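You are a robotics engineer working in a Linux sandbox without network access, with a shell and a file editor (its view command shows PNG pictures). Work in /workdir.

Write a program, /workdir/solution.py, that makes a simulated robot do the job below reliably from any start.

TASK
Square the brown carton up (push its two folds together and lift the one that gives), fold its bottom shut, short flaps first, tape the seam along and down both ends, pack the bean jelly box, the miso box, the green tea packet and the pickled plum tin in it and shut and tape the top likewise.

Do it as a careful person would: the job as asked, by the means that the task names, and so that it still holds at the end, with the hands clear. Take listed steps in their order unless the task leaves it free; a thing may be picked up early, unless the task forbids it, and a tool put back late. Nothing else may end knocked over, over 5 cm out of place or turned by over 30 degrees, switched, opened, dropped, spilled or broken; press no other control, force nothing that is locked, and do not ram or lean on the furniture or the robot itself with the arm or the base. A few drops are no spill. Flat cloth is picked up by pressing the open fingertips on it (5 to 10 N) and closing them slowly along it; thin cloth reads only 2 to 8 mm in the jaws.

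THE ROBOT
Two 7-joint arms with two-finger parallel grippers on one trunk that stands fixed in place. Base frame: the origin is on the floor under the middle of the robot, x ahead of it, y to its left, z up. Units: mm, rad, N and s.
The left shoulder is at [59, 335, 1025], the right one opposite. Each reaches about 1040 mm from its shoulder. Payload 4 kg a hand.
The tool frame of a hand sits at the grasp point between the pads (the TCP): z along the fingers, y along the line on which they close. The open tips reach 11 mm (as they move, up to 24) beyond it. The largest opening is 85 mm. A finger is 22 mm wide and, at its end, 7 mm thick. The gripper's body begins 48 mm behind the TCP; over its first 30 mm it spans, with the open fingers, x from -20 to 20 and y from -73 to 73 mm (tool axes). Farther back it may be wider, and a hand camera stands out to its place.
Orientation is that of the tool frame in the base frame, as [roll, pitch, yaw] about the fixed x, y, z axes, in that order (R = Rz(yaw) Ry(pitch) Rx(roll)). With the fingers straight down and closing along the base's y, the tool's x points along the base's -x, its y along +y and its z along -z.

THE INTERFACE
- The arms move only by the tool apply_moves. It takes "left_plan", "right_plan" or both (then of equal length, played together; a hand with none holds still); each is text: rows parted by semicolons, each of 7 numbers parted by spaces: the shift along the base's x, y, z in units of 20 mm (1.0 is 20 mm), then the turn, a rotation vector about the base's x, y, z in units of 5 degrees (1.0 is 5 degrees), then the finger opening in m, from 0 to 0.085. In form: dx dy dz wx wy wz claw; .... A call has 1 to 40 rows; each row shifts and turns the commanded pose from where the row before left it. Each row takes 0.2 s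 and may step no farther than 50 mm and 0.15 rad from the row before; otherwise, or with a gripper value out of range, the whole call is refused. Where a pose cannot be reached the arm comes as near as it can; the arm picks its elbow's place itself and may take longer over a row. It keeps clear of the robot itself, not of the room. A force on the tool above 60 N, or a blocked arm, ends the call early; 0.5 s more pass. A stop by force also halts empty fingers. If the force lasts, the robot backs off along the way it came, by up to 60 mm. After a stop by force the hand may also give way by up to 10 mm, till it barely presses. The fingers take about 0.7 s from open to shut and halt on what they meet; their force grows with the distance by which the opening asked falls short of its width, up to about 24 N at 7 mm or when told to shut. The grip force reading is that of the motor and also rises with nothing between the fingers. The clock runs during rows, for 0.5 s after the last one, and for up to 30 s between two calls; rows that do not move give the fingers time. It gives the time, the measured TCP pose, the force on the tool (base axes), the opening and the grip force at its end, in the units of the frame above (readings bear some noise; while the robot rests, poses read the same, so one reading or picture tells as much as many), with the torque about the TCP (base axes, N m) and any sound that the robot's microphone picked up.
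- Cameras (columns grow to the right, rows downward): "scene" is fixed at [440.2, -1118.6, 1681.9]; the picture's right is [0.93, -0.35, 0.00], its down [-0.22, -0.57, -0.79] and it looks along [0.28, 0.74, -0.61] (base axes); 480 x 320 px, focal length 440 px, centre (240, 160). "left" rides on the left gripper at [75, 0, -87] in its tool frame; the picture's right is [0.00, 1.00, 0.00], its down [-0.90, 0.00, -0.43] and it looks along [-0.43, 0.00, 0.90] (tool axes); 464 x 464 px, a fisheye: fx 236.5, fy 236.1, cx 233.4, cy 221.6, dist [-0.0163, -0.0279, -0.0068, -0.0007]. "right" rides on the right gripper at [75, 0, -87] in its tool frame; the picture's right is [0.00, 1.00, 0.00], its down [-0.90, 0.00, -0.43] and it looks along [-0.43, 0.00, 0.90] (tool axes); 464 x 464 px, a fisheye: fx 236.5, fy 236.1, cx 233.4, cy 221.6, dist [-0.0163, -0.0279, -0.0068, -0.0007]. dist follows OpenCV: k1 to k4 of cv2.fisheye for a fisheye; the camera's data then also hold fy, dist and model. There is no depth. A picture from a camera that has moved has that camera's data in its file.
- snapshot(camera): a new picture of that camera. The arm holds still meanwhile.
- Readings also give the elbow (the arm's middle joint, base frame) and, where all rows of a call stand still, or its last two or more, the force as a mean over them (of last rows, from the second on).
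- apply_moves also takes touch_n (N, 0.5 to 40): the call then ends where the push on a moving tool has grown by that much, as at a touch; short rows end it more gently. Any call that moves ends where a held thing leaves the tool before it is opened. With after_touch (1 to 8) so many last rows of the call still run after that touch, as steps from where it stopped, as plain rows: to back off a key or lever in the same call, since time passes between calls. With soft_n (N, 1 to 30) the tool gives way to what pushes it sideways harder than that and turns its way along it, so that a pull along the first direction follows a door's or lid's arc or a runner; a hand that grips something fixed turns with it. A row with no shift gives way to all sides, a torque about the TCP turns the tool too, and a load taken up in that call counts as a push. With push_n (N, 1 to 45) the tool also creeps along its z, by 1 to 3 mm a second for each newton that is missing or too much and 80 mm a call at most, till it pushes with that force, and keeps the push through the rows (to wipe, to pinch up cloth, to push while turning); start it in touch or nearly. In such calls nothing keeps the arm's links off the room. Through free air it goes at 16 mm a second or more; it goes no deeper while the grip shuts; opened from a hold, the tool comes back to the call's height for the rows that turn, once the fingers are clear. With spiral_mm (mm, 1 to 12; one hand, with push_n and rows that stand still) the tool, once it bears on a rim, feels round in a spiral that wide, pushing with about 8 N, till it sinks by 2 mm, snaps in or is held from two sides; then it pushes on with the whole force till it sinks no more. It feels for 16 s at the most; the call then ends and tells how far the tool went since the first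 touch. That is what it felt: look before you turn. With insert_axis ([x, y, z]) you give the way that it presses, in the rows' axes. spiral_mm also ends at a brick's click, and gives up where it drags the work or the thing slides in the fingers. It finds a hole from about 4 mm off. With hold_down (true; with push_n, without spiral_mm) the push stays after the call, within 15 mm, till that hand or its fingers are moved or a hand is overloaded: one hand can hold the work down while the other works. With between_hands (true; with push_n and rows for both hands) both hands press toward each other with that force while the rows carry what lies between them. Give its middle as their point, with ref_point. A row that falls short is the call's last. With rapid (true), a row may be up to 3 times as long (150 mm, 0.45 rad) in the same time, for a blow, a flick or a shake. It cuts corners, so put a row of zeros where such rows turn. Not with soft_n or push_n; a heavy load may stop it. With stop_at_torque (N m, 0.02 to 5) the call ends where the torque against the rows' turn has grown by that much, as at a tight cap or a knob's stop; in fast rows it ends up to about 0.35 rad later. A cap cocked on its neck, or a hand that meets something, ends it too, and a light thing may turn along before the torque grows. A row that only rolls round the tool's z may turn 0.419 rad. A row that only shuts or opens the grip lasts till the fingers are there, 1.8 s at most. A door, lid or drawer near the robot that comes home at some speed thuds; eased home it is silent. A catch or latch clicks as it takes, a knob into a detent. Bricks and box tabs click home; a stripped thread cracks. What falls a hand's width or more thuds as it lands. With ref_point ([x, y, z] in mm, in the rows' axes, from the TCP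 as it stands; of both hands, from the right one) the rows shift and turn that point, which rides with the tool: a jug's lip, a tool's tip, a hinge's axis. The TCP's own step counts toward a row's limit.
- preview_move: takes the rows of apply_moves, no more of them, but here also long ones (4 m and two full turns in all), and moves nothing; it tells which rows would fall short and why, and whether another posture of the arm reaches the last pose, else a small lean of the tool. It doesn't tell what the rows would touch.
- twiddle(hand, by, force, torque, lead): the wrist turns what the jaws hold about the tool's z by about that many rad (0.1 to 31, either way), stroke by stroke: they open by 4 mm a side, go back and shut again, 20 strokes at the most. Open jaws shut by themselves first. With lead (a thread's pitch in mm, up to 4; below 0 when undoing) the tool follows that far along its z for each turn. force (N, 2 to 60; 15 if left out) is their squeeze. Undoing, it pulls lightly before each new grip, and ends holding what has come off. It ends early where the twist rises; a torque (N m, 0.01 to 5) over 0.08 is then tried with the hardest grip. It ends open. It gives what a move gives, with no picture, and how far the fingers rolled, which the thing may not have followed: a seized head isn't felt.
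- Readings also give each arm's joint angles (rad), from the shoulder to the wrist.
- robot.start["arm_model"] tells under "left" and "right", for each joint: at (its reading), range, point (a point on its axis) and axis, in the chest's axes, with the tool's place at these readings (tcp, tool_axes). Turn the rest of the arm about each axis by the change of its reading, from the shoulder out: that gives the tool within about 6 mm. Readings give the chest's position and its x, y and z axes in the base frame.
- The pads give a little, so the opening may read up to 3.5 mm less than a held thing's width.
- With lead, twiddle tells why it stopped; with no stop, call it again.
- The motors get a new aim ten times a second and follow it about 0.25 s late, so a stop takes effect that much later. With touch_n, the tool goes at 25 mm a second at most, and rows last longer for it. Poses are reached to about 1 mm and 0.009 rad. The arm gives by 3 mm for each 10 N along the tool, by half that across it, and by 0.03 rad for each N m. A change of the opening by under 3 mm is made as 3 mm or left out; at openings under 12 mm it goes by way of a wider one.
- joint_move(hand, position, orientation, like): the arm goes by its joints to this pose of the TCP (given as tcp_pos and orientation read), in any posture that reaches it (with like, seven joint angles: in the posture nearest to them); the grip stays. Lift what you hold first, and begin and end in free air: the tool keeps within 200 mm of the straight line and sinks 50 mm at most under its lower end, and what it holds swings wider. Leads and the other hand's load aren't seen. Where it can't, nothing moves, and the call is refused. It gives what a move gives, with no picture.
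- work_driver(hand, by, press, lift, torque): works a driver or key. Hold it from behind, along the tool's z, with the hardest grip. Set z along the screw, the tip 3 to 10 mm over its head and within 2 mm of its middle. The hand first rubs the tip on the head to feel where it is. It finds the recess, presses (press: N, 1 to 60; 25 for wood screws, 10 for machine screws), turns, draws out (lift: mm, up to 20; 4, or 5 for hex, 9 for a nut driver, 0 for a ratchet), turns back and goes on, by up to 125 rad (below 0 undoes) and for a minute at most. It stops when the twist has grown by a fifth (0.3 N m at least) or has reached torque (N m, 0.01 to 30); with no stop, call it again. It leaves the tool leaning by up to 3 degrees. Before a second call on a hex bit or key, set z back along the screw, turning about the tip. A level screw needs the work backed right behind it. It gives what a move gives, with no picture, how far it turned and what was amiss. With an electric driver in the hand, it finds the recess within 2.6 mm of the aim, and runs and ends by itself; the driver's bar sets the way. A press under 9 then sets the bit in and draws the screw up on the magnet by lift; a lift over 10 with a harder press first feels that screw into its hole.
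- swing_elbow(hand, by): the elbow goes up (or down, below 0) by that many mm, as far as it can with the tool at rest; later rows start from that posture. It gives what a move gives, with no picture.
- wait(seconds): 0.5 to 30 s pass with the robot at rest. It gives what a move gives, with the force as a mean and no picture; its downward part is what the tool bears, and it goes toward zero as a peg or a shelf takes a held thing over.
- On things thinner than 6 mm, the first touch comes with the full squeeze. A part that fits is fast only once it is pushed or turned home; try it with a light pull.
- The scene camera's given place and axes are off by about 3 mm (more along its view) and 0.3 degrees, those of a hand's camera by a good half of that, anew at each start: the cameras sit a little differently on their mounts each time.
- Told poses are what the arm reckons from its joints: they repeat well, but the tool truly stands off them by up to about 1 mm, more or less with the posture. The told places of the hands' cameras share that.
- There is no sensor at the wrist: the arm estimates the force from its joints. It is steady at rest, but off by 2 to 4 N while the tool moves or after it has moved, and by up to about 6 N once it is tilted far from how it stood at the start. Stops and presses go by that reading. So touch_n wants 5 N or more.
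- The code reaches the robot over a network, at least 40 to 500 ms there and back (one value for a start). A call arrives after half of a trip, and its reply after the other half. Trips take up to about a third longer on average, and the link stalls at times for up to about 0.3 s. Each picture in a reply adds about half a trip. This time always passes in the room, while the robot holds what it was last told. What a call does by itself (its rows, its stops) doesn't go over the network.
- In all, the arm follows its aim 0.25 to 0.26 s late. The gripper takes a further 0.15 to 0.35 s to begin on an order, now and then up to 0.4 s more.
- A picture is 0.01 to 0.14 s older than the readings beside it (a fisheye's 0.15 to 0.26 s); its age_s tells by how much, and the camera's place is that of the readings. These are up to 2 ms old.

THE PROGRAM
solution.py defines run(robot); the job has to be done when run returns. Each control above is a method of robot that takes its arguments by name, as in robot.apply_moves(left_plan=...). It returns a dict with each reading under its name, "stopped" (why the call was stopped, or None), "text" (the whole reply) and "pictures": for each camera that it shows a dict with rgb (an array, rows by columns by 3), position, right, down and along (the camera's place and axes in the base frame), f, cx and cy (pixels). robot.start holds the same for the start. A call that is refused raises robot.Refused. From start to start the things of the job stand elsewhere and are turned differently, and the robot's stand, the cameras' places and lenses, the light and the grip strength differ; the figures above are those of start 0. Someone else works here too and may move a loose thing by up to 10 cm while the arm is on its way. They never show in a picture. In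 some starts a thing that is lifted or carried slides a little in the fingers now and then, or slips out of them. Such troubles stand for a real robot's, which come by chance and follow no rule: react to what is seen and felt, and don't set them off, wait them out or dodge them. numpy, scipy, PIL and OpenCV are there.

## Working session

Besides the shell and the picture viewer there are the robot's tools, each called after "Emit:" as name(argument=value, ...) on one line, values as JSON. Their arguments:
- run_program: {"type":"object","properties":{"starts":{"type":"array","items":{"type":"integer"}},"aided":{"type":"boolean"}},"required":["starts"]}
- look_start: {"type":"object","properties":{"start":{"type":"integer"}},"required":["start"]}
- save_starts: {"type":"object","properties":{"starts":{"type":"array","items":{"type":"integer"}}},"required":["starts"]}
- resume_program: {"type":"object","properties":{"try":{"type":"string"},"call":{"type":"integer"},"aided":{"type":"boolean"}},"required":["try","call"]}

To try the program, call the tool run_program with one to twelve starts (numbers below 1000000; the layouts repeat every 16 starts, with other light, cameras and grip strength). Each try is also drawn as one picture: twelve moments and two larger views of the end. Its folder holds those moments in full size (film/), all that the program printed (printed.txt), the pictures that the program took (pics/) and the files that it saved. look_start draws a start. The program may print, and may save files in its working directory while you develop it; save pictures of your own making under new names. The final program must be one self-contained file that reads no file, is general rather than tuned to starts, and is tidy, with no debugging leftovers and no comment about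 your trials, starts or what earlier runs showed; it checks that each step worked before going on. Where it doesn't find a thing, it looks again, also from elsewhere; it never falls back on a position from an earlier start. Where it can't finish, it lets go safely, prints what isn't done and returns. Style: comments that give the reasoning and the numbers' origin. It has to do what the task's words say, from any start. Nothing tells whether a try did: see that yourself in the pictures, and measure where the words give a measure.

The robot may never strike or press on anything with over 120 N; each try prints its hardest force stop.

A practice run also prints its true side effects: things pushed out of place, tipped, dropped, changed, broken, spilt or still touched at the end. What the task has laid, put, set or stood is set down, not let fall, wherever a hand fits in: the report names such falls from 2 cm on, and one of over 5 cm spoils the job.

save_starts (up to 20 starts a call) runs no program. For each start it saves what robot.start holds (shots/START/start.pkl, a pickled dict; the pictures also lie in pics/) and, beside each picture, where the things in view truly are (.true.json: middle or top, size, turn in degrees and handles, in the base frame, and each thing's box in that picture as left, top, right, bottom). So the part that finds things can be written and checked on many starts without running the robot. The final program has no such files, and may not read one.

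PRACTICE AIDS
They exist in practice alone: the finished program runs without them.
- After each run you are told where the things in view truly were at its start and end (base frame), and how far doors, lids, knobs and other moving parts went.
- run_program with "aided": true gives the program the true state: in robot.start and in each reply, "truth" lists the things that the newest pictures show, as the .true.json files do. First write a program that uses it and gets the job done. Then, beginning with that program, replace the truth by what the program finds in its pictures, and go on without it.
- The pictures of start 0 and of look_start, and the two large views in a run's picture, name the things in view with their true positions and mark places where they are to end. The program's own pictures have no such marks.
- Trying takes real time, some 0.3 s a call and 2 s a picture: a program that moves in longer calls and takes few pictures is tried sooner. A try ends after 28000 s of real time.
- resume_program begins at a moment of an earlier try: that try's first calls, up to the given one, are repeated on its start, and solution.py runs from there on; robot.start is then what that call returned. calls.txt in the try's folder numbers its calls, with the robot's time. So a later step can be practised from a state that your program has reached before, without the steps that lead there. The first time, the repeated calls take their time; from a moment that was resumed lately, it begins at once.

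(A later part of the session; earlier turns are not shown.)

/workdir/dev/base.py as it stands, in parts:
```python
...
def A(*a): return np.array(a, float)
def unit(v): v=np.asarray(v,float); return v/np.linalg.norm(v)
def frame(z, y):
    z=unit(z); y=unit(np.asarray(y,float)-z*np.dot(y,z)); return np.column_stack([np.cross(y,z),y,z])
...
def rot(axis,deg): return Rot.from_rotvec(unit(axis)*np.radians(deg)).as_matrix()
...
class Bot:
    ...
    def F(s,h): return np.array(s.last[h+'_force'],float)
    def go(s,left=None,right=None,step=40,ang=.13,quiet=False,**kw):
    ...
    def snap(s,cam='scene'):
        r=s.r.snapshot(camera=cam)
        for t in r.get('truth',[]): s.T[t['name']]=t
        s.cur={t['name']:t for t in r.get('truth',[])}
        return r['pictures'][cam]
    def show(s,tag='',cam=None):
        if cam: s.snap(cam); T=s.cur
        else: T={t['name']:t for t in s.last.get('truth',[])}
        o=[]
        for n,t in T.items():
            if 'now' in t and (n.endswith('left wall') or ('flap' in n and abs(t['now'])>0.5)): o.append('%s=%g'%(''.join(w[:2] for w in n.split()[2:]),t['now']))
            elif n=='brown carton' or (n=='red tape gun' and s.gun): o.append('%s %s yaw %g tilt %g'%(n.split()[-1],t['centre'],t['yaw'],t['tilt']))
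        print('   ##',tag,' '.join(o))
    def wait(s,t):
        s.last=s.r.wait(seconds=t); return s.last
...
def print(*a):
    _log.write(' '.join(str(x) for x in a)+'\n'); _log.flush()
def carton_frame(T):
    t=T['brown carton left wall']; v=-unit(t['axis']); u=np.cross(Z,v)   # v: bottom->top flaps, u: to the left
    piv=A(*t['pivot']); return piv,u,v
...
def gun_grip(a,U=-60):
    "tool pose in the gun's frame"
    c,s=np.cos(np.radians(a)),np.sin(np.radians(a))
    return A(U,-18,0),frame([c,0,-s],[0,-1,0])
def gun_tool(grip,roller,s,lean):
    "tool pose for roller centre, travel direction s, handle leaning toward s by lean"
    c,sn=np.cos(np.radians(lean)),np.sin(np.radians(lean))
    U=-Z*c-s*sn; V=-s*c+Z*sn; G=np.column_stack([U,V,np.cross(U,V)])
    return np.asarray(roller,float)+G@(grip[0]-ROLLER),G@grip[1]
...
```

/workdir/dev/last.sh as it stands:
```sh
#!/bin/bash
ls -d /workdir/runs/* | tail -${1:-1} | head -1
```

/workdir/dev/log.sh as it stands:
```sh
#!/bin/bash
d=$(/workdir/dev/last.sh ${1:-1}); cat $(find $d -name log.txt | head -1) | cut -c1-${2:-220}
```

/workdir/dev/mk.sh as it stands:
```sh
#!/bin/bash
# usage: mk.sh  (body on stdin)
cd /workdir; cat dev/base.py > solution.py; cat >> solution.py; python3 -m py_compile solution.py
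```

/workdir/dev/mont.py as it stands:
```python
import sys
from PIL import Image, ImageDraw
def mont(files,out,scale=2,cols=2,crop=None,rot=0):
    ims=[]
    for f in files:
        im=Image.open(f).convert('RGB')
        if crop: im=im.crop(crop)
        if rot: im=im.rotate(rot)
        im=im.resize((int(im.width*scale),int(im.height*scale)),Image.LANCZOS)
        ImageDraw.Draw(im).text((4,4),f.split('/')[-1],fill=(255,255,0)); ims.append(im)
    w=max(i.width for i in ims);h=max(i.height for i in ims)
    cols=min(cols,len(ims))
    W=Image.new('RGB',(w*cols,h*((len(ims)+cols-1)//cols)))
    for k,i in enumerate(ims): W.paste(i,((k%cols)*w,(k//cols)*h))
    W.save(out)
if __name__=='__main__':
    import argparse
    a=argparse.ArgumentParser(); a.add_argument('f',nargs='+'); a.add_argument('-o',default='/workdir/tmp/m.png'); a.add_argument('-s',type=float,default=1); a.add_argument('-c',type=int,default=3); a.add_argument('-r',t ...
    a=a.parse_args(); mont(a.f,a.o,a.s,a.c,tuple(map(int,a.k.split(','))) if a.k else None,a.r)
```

View /workdir/tmp/m.png

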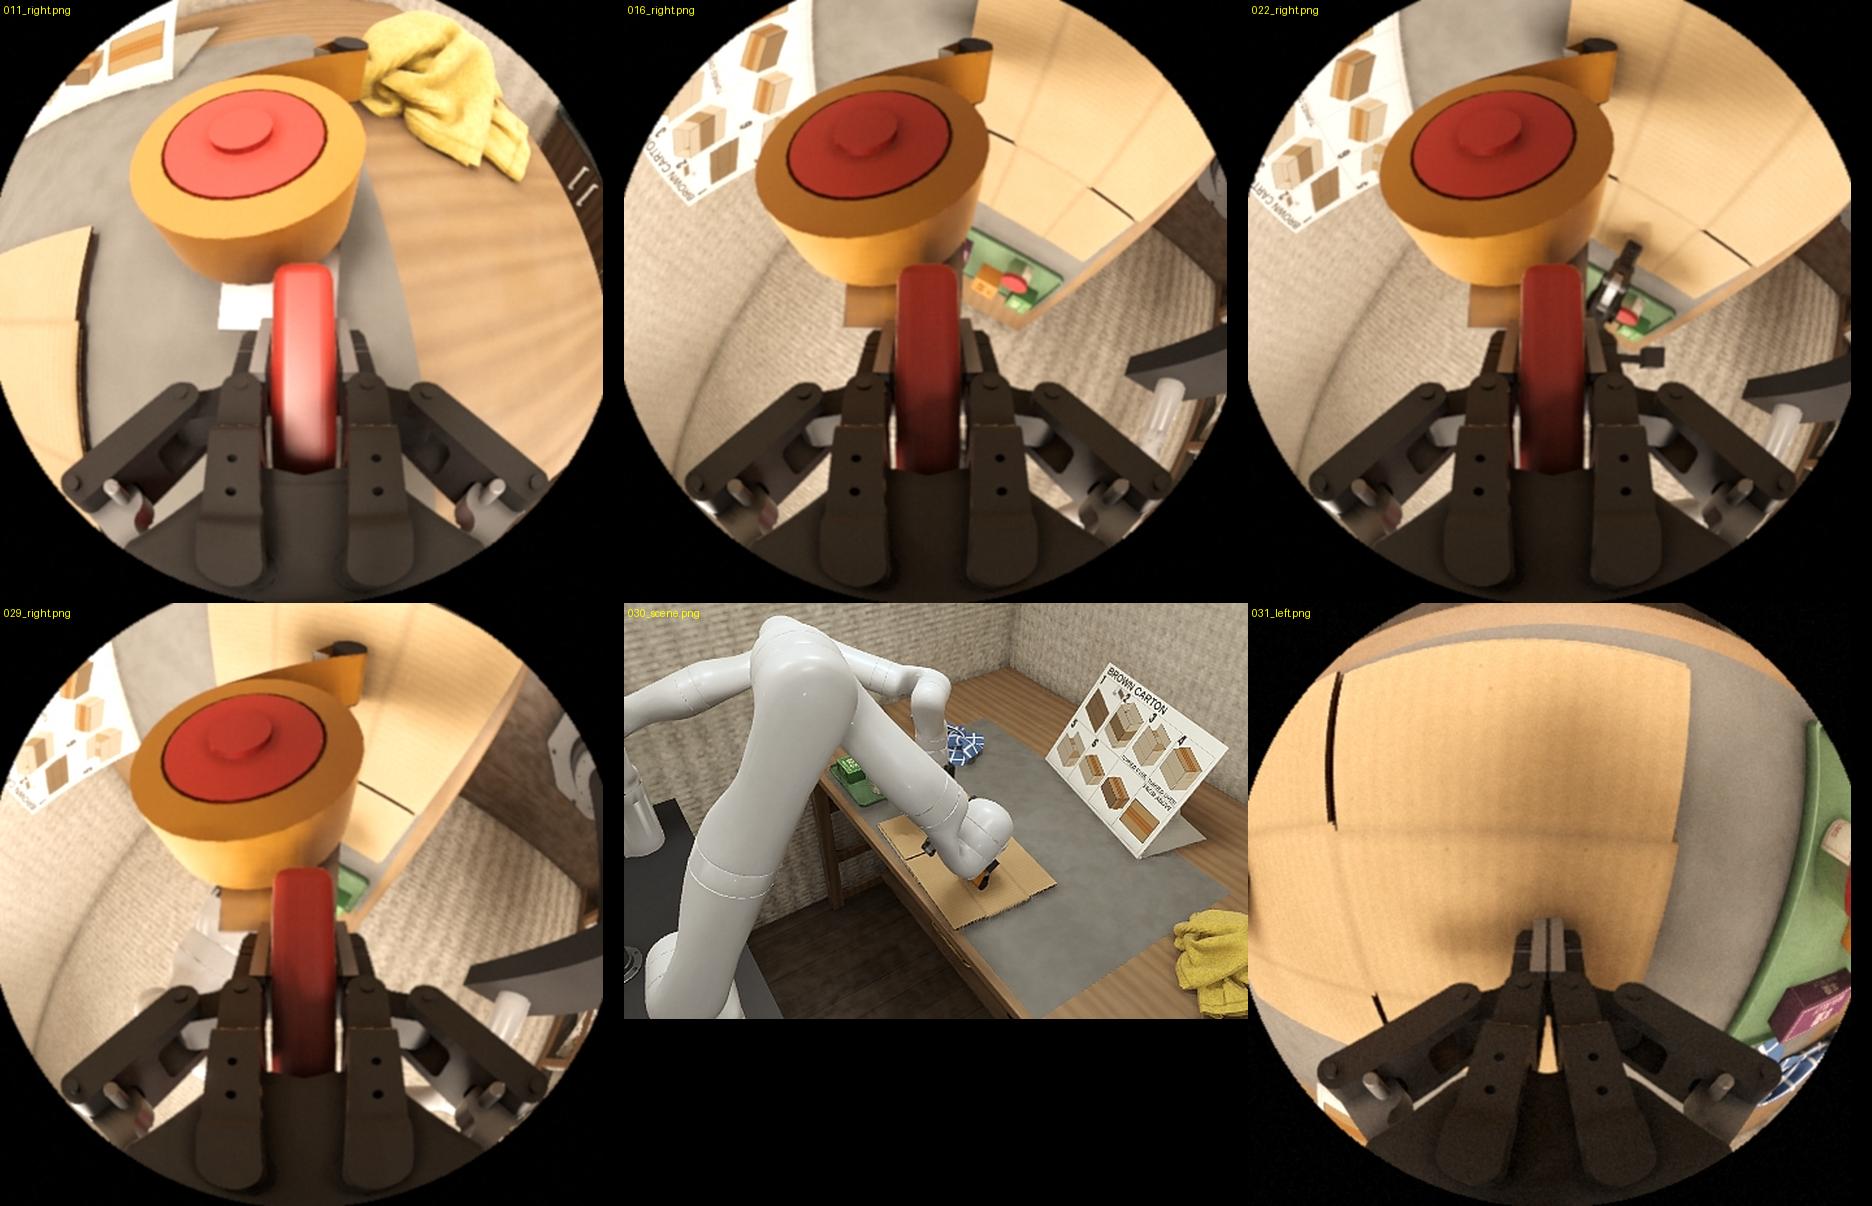

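```bash
cd /workdir; cat runs/010_start4/calls.txt | tr '\n' ';'; dev/mk.sh <<'EOF'
def run(robot):
    b=Bot(robot); b.gun=True; grip=gun_grip(45); b.grip['right']=0
    s=-X
    b.go(right=gun_tool(grip,A(620,-200,800),s,30),step=10)
    for a in (-30,-60,-90):
        b.go(right=gun_tool(grip,A(630,-230,800),rot(Z,a)@-X,20),ang=.1)
    s=Y
    def at(y,z,lean,**k): b.go(right=gun_tool(grip,A(645,y,z),s,lean),**{'step':6,'ang':.06,**k})
    at(-260,790,20,step=20); at(-260,752,20); at(-230,752,20); b.show('hard','right')
    at(-230,780,-40); at(-230,756,-40); b.show('tail','right')
    at(-230,756,-48); b.wait(1); b.show('tail','right')
    at(-230,756,0); at(-180,756,20); b.show('pull','right'); print(b.last['text'])
    at(-180,800,20); b.show('lift','right'); b.snap('scene'); b.snap('left')
EOF
```

```text
1 0.1 s snapshot;2 0.3 s snapshot;3 7.2 s apply_moves;4 8.4 s apply_moves;5 10.4 s apply_moves;6 10.6 s snapshot;7 12.4 s apply_moves;8 14.1 s wait;9 14.2 s snapshot;10 18.1 s apply_moves;11 23.4 s apply_moves;12 23.5 s snapshot;13 26.3 s apply_moves;14 27.8 s apply_moves;15 29.0 s apply_moves;16 31.1 s apply_moves;17 31.2 s snapshot;18 32.1 s apply_moves;19 33.3 s apply_moves;20 34.7 s apply_moves;21 36.3 s apply_moves;22 37.8 s apply_moves;23 37.9 s snapshot;24 38.1 s snapshot;25 38.3 s snapshot;
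```

Emit:
resume_program(try="runs/010_start4", call=25, aided=true)

```text
start 4: the program ran to its end; ended at 77 s after 21 calls; force stops 0; side effects: carton left is still touched; tape gun is still touched; picture: runs/011_start4/film.png
truly, at the start (base frame, mm): brown carton middle [657.0, -30.0, 742.0], turned -94.0 degrees; bean jelly box middle [741.0, 259.0, 758.0], turned -91.0 degrees; brown carton inside top [613.0, -27.0, 818.0], turned -94.0 degrees; miso box middle [664.0, 301.0, 764.0], turned -91.0 degrees; green tea packet middle [582.0, 302.0, 762.0], turned -91.0 degrees; pickled plum tin middle [618.0, 205.0, 765.0], turned -91.0 degrees; brown carton back bottom flap middle [558.0, -173.0, 751.0], turned to 0.0 degrees (shut 90.0, open 0.0); brown carton front bottom flap middle [569.0, -24.0, 742.0], turned to 0.0 degrees (shut 90.0, open 0.0); brown carton back wall middle [647.0, -180.0, 751.0], turned to 178.0 degrees (shut 90.0, open 0.0); green tray middle [659.0, 261.0, 747.0], turned -91.0 degrees; brown carton left bottom flap middle [575.0, 11.0, 748.0], turned to 0.0 degrees (shut 90.0, open 0.0); brown carton left wall middle [660.0, 5.0, 748.0], turned to 2.0 degrees (shut 90.0, open 0.0); brown carton back top flap middle [735.0, -186.0, 751.0], turned to 0.0 degrees (shut 90.0, open 0.0); brown carton front top flap middle [746.0, -36.0, 742.0], turned to 0.0 degrees (shut 90.0, open 0.0); brown carton left top flap middle [745.0, -1.0, 748.0], turned to 0.0 degrees (shut 90.0, open 0.0); red tape gun middle [705.0, -434.0, 769.0], turned -8.0 degrees
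truly, at the end (base frame, mm): bean jelly box middle [741.0, 259.0, 758.0], turned -91.0 degrees; brown carton inside top [614.0, -27.0, 818.0], turned -94.0 degrees; miso box middle [664.0, 301.0, 764.0], turned -91.0 degrees; green tea packet middle [582.0, 302.0, 762.0], turned -91.0 degrees; pickled plum tin middle [618.0, 205.0, 765.0], turned -91.0 degrees; brown carton left wall middle [661.0, 5.0, 748.0], turned to 2.0 degrees (shut 90.0, open 0.0); red tape gun middle [634.0, -171.0, 955.0], turned -134.0 degrees; brown carton left bottom flap middle [576.0, 11.0, 748.0], turned to 0.0 degrees (shut 90.0, open 0.0); brown carton left top flap middle [745.0, -2.0, 748.0], turned to 0.0 degrees (shut 90.0, open 0.0); brown carton front bottom flap middle [570.0, -24.0, 742.0], turned to 0.1 degrees (shut 90.0, open 0.0); brown carton front top flap middle [747.0, -37.0, 742.0], turned to 0.0 degrees (shut 90.0, open 0.0); brown carton back wall middle [647.0, -180.0, 751.0], turned to 178.0 degrees (shut 90.0, open 0.0); brown carton back bottom flap middle [558.0, -173.0, 751.0], turned to 0.0 degrees (shut 90.0, open 0.0); brown carton back top flap middle [735.0, -187.0, 751.0], turned to 0.3 degrees (shut 90.0, open 0.0); green tray middle [659.0, 261.0, 747.0], turned -91.0 degrees; tea towel middle [896.0, 333.0, 757.0], its own corners [[934.0, 461.0, 741.0], [906.0, 367.0, 741.0], [786.0, 240.0, 741.0], [999.0, 277.0, 741.0]], 30% lying open
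truly, parts that move: brown carton back bottom flap turns from 90 (shut) to 0 (open) degrees: 0 at the start, 0 to 0 on the way, 0 at the end; brown carton front bottom flap turns from 90 (shut) to 0 (open) degrees: 0 at the start, 0 to 0.1 on the way, 0.1 at the end; brown carton back wall turns from 90 (shut) to 0 (open) degrees: 178 at the start, 178 to 178 on the way, 178 at the end; brown carton left bottom flap turns from 90 (shut) to 0 (open) degrees: 0 at the start, 0 to 0 on the way, 0 at the end; brown carton left wall turns from 90 (shut) to 0 (open) degrees: 2 at the start, 2 to 2 on the way, 2 at the end; brown carton back top flap turns from 90 (shut) to 0 (open) degrees: 0 at the start, 0 to 0.5 on the way, 0.3 at the end; brown carton front top flap turns from 90 (shut) to 0 (open) degrees: 0 at the start, 0 to 0 on the way, 0 at the end; brown carton left top flap turns from 90 (shut) to 0 (open) degrees: 0 at the start, 0 to 0 on the way, 0 at the end
```

```bash
cd /workdir; dev/log.sh | grep -v -E '^(left_|chest|right_(tcp|ori|elb|fing))' ; python3 dev/mont.py $(ls $(dev/last.sh)/pics/*.png | tail -6) -s 1.3 -c 3
```

```text
 39.8 R [ 547.1 -200.   991.2] err [-0.8  0.1 -4. ] 1.2deg F [-3.1 -1.2 -3.8] gap 22.4 24.7 
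 41.6 R [ 596.6 -210.7 1000.9] err [-0.9  0.5 -3.7] 1.3deg F [-3.5 -0.1 -3.6] gap 22.4 24.2 
 43.6 R [ 610.7 -196.6 1000.9] err [-0.8  1.1 -4.7] 1.5deg F [-0.8 -0.5 -3.8] gap 22.4 24.4 
 45.4 R [ 630.  -191.5 1000.9] err [-0.5  1.1 -3.3] 1.6deg F [-1.3 -0.8 -4.6] gap 22.4 25.1 
 46.4 R [ 645.  -221.5  990.9] err [-1.4  1.2 -3.7] 1.4deg F [-0.6  0.4 -4.1] gap 22.4 24.6 
 48.4 R [ 645.  -221.5  952.9] err [0.8 2.  8.3] 0.7deg F [-1.3 -0.5 17.7] gap 22.4 25.2 
 50.1 R [ 645.  -191.5  952.9] err [ 1.2 -1.2  7.6] 1.2deg F [-0.1 -3.1 15.5] gap 22.4 24.9 
   ## hard carton [658.0, -30.0, 745.0] yaw -94 tilt 2 lewa=2 gun [647.0, -230.0, 911.0] yaw -89 tilt 90
 57.5 R [ 645.  -384.7  913.9] err [-1.1 -0.9 -4.6] 1.2deg F [-2.9  0.4 -2.9] gap 22.1 24.9 
 58.9 R [ 645.  -384.7  889.9] err [-0.2 -0.5 -3.3] 1.9deg F [-2.9 -0.9  0.7] gap 22.1 25.1 
   ## tail lewa=2 gun [641.0, -363.0, 836.0] yaw 98 tilt 86
 60.7 R [ 645.  -401.9  867. ] err [ 0.3 -1.2  5.4] 2.4deg F [-4.2 -1.9 14.5] gap 22.1 24.6 
   ## tail lewa=2 gun [641.0, -373.0, 826.0] yaw 98 tilt 86
 68.8 R [ 645.  -262.5  958. ] err [-1.9  1.  -3.4] 2.4deg F [-1.9  0.   2.8] gap 22.7 24.8 
 73.6 R [ 645.  -141.5  956.9] err [-1.7  0.4 -5.4] 1.7deg F [-0.9 -1.1  0.6] gap 22.1 24.9 
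   ## pull lewa=2 gun [633.0, -171.0, 912.0] yaw -135 tilt 73
clock: 73.6
right_force: [-0.9, -1.1, 0.6]
right_wrist_torque: [0.01, 0.21, 0.17]
right_joint angles: [1.141, 0.672, 0.808, 1.808, -2.592, -0.304, -0.951]
right joints allow a turn about the tool's z of: [2.443, -4.538]
 76.0 R [ 645.  -141.5 1000.9] err [-1.   1.8 -6.7] 1.5deg F [-1.3 -0.2 -3.5] gap 22.1 25.0 
   ## lift lewa=2 gun [634.0, -171.0, 955.0] yaw -134 tilt 74
```

View /workdir/tmp/m.png

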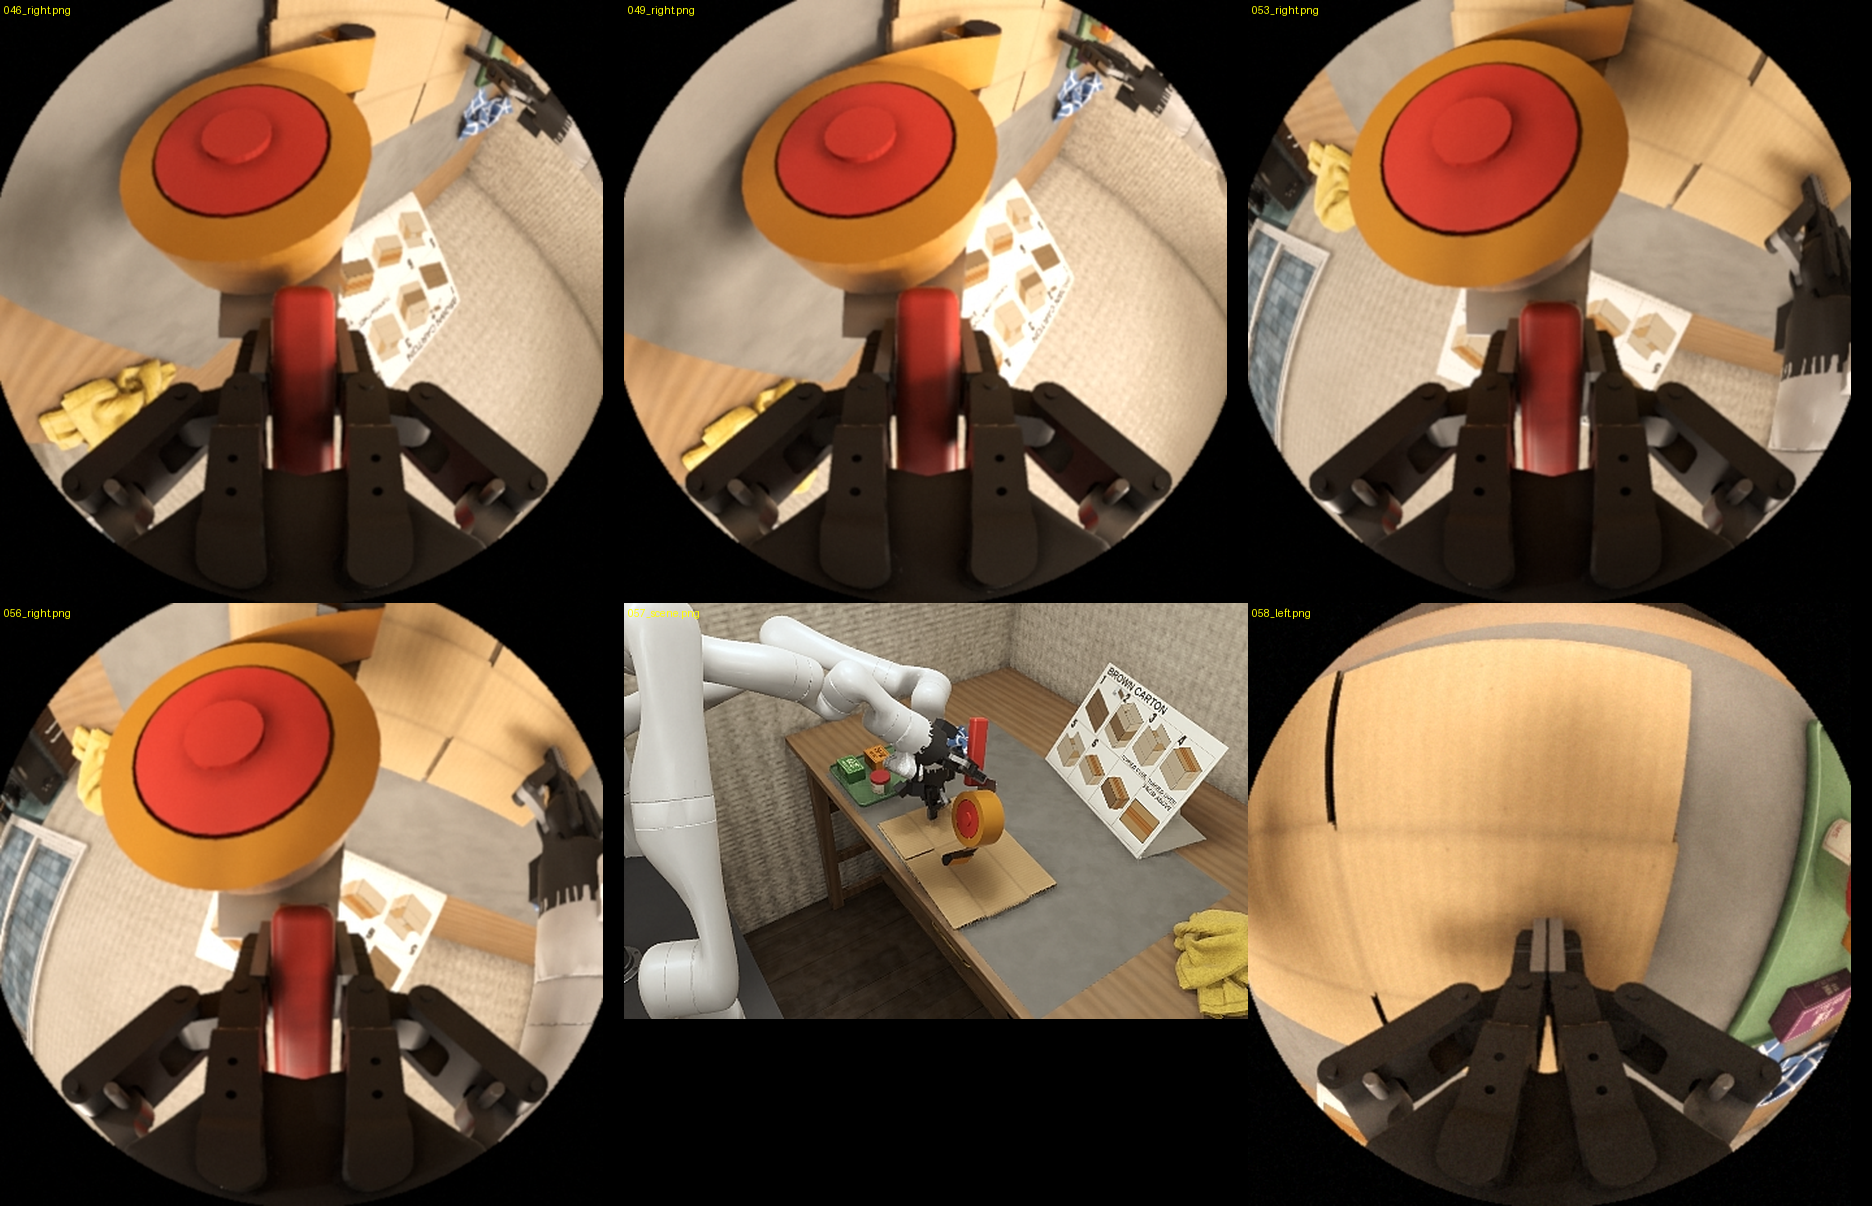

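```bash
cd /workdir
cat >> dev/base.py <<'EOF'
def tip_pose(tip,z,y):
    R=frame(z,y); return np.asarray(tip,float)-R[:,2]*23.5,R
def open_carton(b):
    piv,u,v=carton_frame(b.T)
    L=piv+u*150; Rr=piv-u*220; L[2]=Rr[2]=0
    def pose(edge,side,lean):
        z=unit(-Z*np.cos(np.radians(lean))-side*u*np.sin(np.radians(lean)))
        R=frame(z,u)
        return edge-z*23.5+R[:,1]*side*7.3,R
    b.go(left=(*pose(L+u*12+Z*800,1,10),0),right=(*pose(Rr-u*12+Z*800,-1,15),0))
    b.go(left=pose(L+u*12+Z*743,1,10),right=pose(Rr-u*12+Z*748.6,-1,15),step=10)
    b.go(left=pose(L-u*14+Z*743,1,10),right=pose(Rr+u*14+Z*749.5,-1,15),step=3)
    C=L-u*220+Z*743.2
    def arc(a,r=150): return C+r*(-u*np.cos(np.radians(a))+Z*np.sin(np.radians(a)))
    A_=((4,14),(6,14),(9,14),(12,14),(16,13),(20,12),(25,10),(30,8),(40,6))
    b.go(left=[pose(L-u*pre+Z*743,1,10) for a,pre in A_],right=[pose(arc(a)+u*pre,-1,15) for a,pre in A_],step=3); b.show('open','left')
    return L,u,v,arc,pose
EOF
dev/mk.sh <<'EOF'
def run(robot):
    b=Bot(robot); b.snap('right'); b.snap('left')
    L,u,v,arc,pose=open_carton(b)
    def outer(a,r=135): return arc(a,r)+3.2*(-u*np.sin(np.radians(a))-Z*np.cos(np.radians(a)))
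    b.go(left=pose(L+Z*753,1,45),right=pose(outer(45,145),-1,45),step=5,ang=.06); b.show(45)
    b.go(right=[pose(outer(a,138),-1,45) for a in (55,65,75,85,90)],step=8); b.show(90); print(b.F('left'))
    b.go(left=pose(L+u*60+Z*1000,1,30),step=20); b.show('left away')
    def top(a,d=0): return tip_pose(arc(a)+u*40+Z*(3.2-d),-Z,u)
    b.go(right=(b.cmd['right'][0]-u*150+Z*50,),step=10); b.show('free','scene'); b.wait(5); b.show('later')
    b.snap('left'); b.snap('right')
EOF
```

```text
(no output)
```

Emit:
run_program(starts=[4], aided=true)

```text
start 4: the program ran to its end; ended at 37 s after 15 calls; force stops 0; side effects: none; picture: runs/012_start4/film.png
truly, at the start (base frame, mm): brown carton middle [657.0, -30.0, 742.0], turned -94.0 degrees; bean jelly box middle [741.0, 259.0, 758.0], turned -91.0 degrees; brown carton inside top [613.0, -27.0, 818.0], turned -94.0 degrees; miso box middle [664.0, 301.0, 764.0], turned -91.0 degrees; green tea packet middle [582.0, 302.0, 762.0], turned -91.0 degrees; pickled plum tin middle [618.0, 205.0, 765.0], turned -91.0 degrees; brown carton back bottom flap middle [558.0, -173.0, 751.0], turned to 0.0 degrees (shut 90.0, open 0.0); brown carton front bottom flap middle [569.0, -24.0, 742.0], turned to 0.0 degrees (shut 90.0, open 0.0); brown carton back wall middle [647.0, -180.0, 751.0], turned to 178.0 degrees (shut 90.0, open 0.0); green tray middle [659.0, 261.0, 747.0], turned -91.0 degrees; brown carton left bottom flap middle [575.0, 11.0, 748.0], turned to 0.0 degrees (shut 90.0, open 0.0); brown carton left wall middle [660.0, 5.0, 748.0], turned to 2.0 degrees (shut 90.0, open 0.0); brown carton back top flap middle [735.0, -186.0, 751.0], turned to 0.0 degrees (shut 90.0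, open 0.0); brown carton front top flap middle [746.0, -36.0, 742.0], turned to 0.0 degrees (shut 90.0, open 0.0); brown carton left top flap middle [745.0, -1.0, 748.0], turned to 0.0 degrees (shut 90.0, open 0.0); red tape gun middle [705.0, -434.0, 769.0], turned -8.0 degrees
truly, at the end (base frame, mm): bean jelly box middle [741.0, 259.0, 758.0], turned -91.0 degrees; brown carton inside top [617.0, 49.0, 818.0], turned -92.0 degrees; miso box middle [664.0, 301.0, 764.0], turned -91.0 degrees; green tea packet middle [582.0, 302.0, 762.0], turned -91.0 degrees; pickled plum tin middle [618.0, 205.0, 765.0], turned -91.0 degrees; red tape gun middle [705.0, -434.0, 769.0], turned -8.0 degrees; brown carton left wall middle [663.0, 95.0, 785.0], turned to 31.8 degrees (shut 90.0, open 0.0); brown carton right wall middle [655.0, -127.0, 782.0], turned to 31.8 degrees (shut 90.0, open 0.0); brown carton left top flap middle [748.0, 92.0, 785.0], turned to 0.0 degrees (shut 90.0, open 0.0); brown carton left bottom flap middle [578.0, 97.0, 784.0], turned to 0.9 degrees (shut 90.0, open 0.0); brown carton right bottom flap middle [570.0, -124.0, 782.0], turned to -0.0 degrees (shut 90.0, open 0.0); brown carton back wall middle [657.0, -80.0, 825.0], turned to 148.2 degrees (shut 90.0, open 0.0); brown carton right top flap middle [740.0, -130.0, 782.0], turned to -0.0 degrees (shut 90.0, open 0.0); brown carton back bottom flap middle [568.0, -77.0, 825.0], turned to 0.0 degrees (shut 90.0, open 0.0); brown carton back top flap middle [746.0, -83.0, 825.0], turned to 0.0 degrees (shut 90.0, open 0.0); green tray middle [659.0, 261.0, 747.0], turned -91.0 degrees
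truly, parts that move: brown carton back bottom flap turns from 90 (shut) to 0 (open) degrees: 0 at the start, 0 to 0 on the way, 0 at the end; brown carton front bottom flap turns from 90 (shut) to 0 (open) degrees: 0 at the start, 0 to 0 on the way, 0 at the end; brown carton back wall turns from 90 (shut) to 0 (open) degrees: 178 at the start, 90.4 to 178 on the way, 148.2 at the end; brown carton left bottom flap turns from 90 (shut) to 0 (open) degrees: 0 at the start, 0 to 0.9 on the way, 0.9 at the end; brown carton left wall turns from 90 (shut) to 0 (open) degrees: 2 at the start, 2 to 89.6 on the way, 31.8 at the end; brown carton back top flap turns from 90 (shut) to 0 (open) degrees: 0 at the start, 0 to 0 on the way, 0 at the end; brown carton front top flap turns from 90 (shut) to 0 (open) degrees: 0 at the start, 0 to 0.1 on the way, 0 at the end; brown carton left top flap turns from 90 (shut) to 0 (open) degrees: 0 at the start, 0 to 0 on the way, 0 at the end
```

```bash
cd /workdir; dev/log.sh; cat $(dev/last.sh)/calls.txt | tr '\n' ';'
```

```text
  3.4 L [667.1 102.8 821.9] err [0.4 0.8 1.2] 0.3deg F [-0.6  0.4 -0.6] gap 0.0 20.0 
  3.4 R [ 637.9 -314.5  820.8] err [0.  1.4 0.6] 0.1deg F [-1.7 -0.5  0. ] gap 0.0 17.8 
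  5.9 L [667.1 102.8 764.9] err [-0.5  0.3  0.4] 0.2deg F [-1.  -0.2  0.9] gap 0.0 20.4 
  5.9 R [ 637.9 -314.5  769.4] err [0.6 0.8 0.2] 0.2deg F [-1.5  0.2 -0.2] gap 0.0 17.8 
  8.3 L [665.3  76.9 764.9] err [ 2.3 11.1  0.6] 1.2deg F [-1.5 13.1  1.1] gap 0.0 20.1 
  8.3 R [ 639.7 -288.6  770.3] err [  0.6 -10.9   0.2] 1.2deg F [ -2.2 -13.5  -0.5] gap 0.0 17.7 
 16.4 L [665.8  84.9 764.9] err [1.5 5.1 1.4] 0.5deg F [-0.4  6.4  1.1] gap 0.0 20.5 
 16.4 R [ 641.6 -261.6  860.4] err [ 0.5 -4.5  0.6] 0.5deg F [-2.  -5.7  1.9] gap 0.0 17.9 
   ## open carton [658.0, -31.0, 742.0] yaw -94 tilt 0 lewa=39.8
 19.4 L [667.  101.4 764.5] err [ 0.2  2.3 -0.7] 0.4deg F [-0.8  3.1 -1.6] gap 0.0 19.7 
 19.4 R [ 641.3 -266.1  854.9] err [ 0.9 -2.1  1.2] 0.1deg F [-2.6 -4.   1.4] gap 0.0 18.6 
   ## 45 carton [658.0, -26.0, 746.0] yaw -94 tilt 2 lewa=43.4
 23.6 R [ 648.4 -164.7  892.7] err [ 0.4 -0.4  0.2] 0.1deg F [-3.  -2.1  1.6] gap 0.0 17.8 
   ## 90 carton [656.0, -32.0, 743.0] yaw -94 tilt 1 lewa=89.6
[ 0.1  1.9 -1.7]
 27.0 L [ 670.9  157.5 1016.7] err [-0.7 -0.9  1.2] 0.2deg F [-0.8 -1.  -1. ] gap 0.0 20.3 
   ## left away carton [661.0, 47.0, 742.0] yaw -92 tilt 0 lewa=31.8 lebofl=0.9
 31.0 R [ 637.9 -314.4  942.7] err [-0.4 -0.9 -0.6] 0.1deg F [-2.9 -0.6  0.3] gap 0.0 17.7 
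   ## free carton [661.0, 47.0, 742.0] yaw -92 tilt 0 lewa=31.8 lebofl=0.9
   ## later carton [661.0, 47.0, 742.0] yaw -92 tilt 0 lewa=31.8 lebofl=0.9
1 0.1 s snapshot;2 0.3 s snapshot;3 3.4 s apply_moves;4 5.9 s apply_moves;5 8.3 s apply_moves;6 16.4 s apply_moves;7 16.5 s snapshot;8 19.4 s apply_moves;9 23.6 s apply_moves;10 27.0 s apply_moves;11 31.0 s apply_moves;12 31.1 s snapshot;13 36.8 s wait;14 36.9 s snapshot;15 37.1 s snapshot;
```

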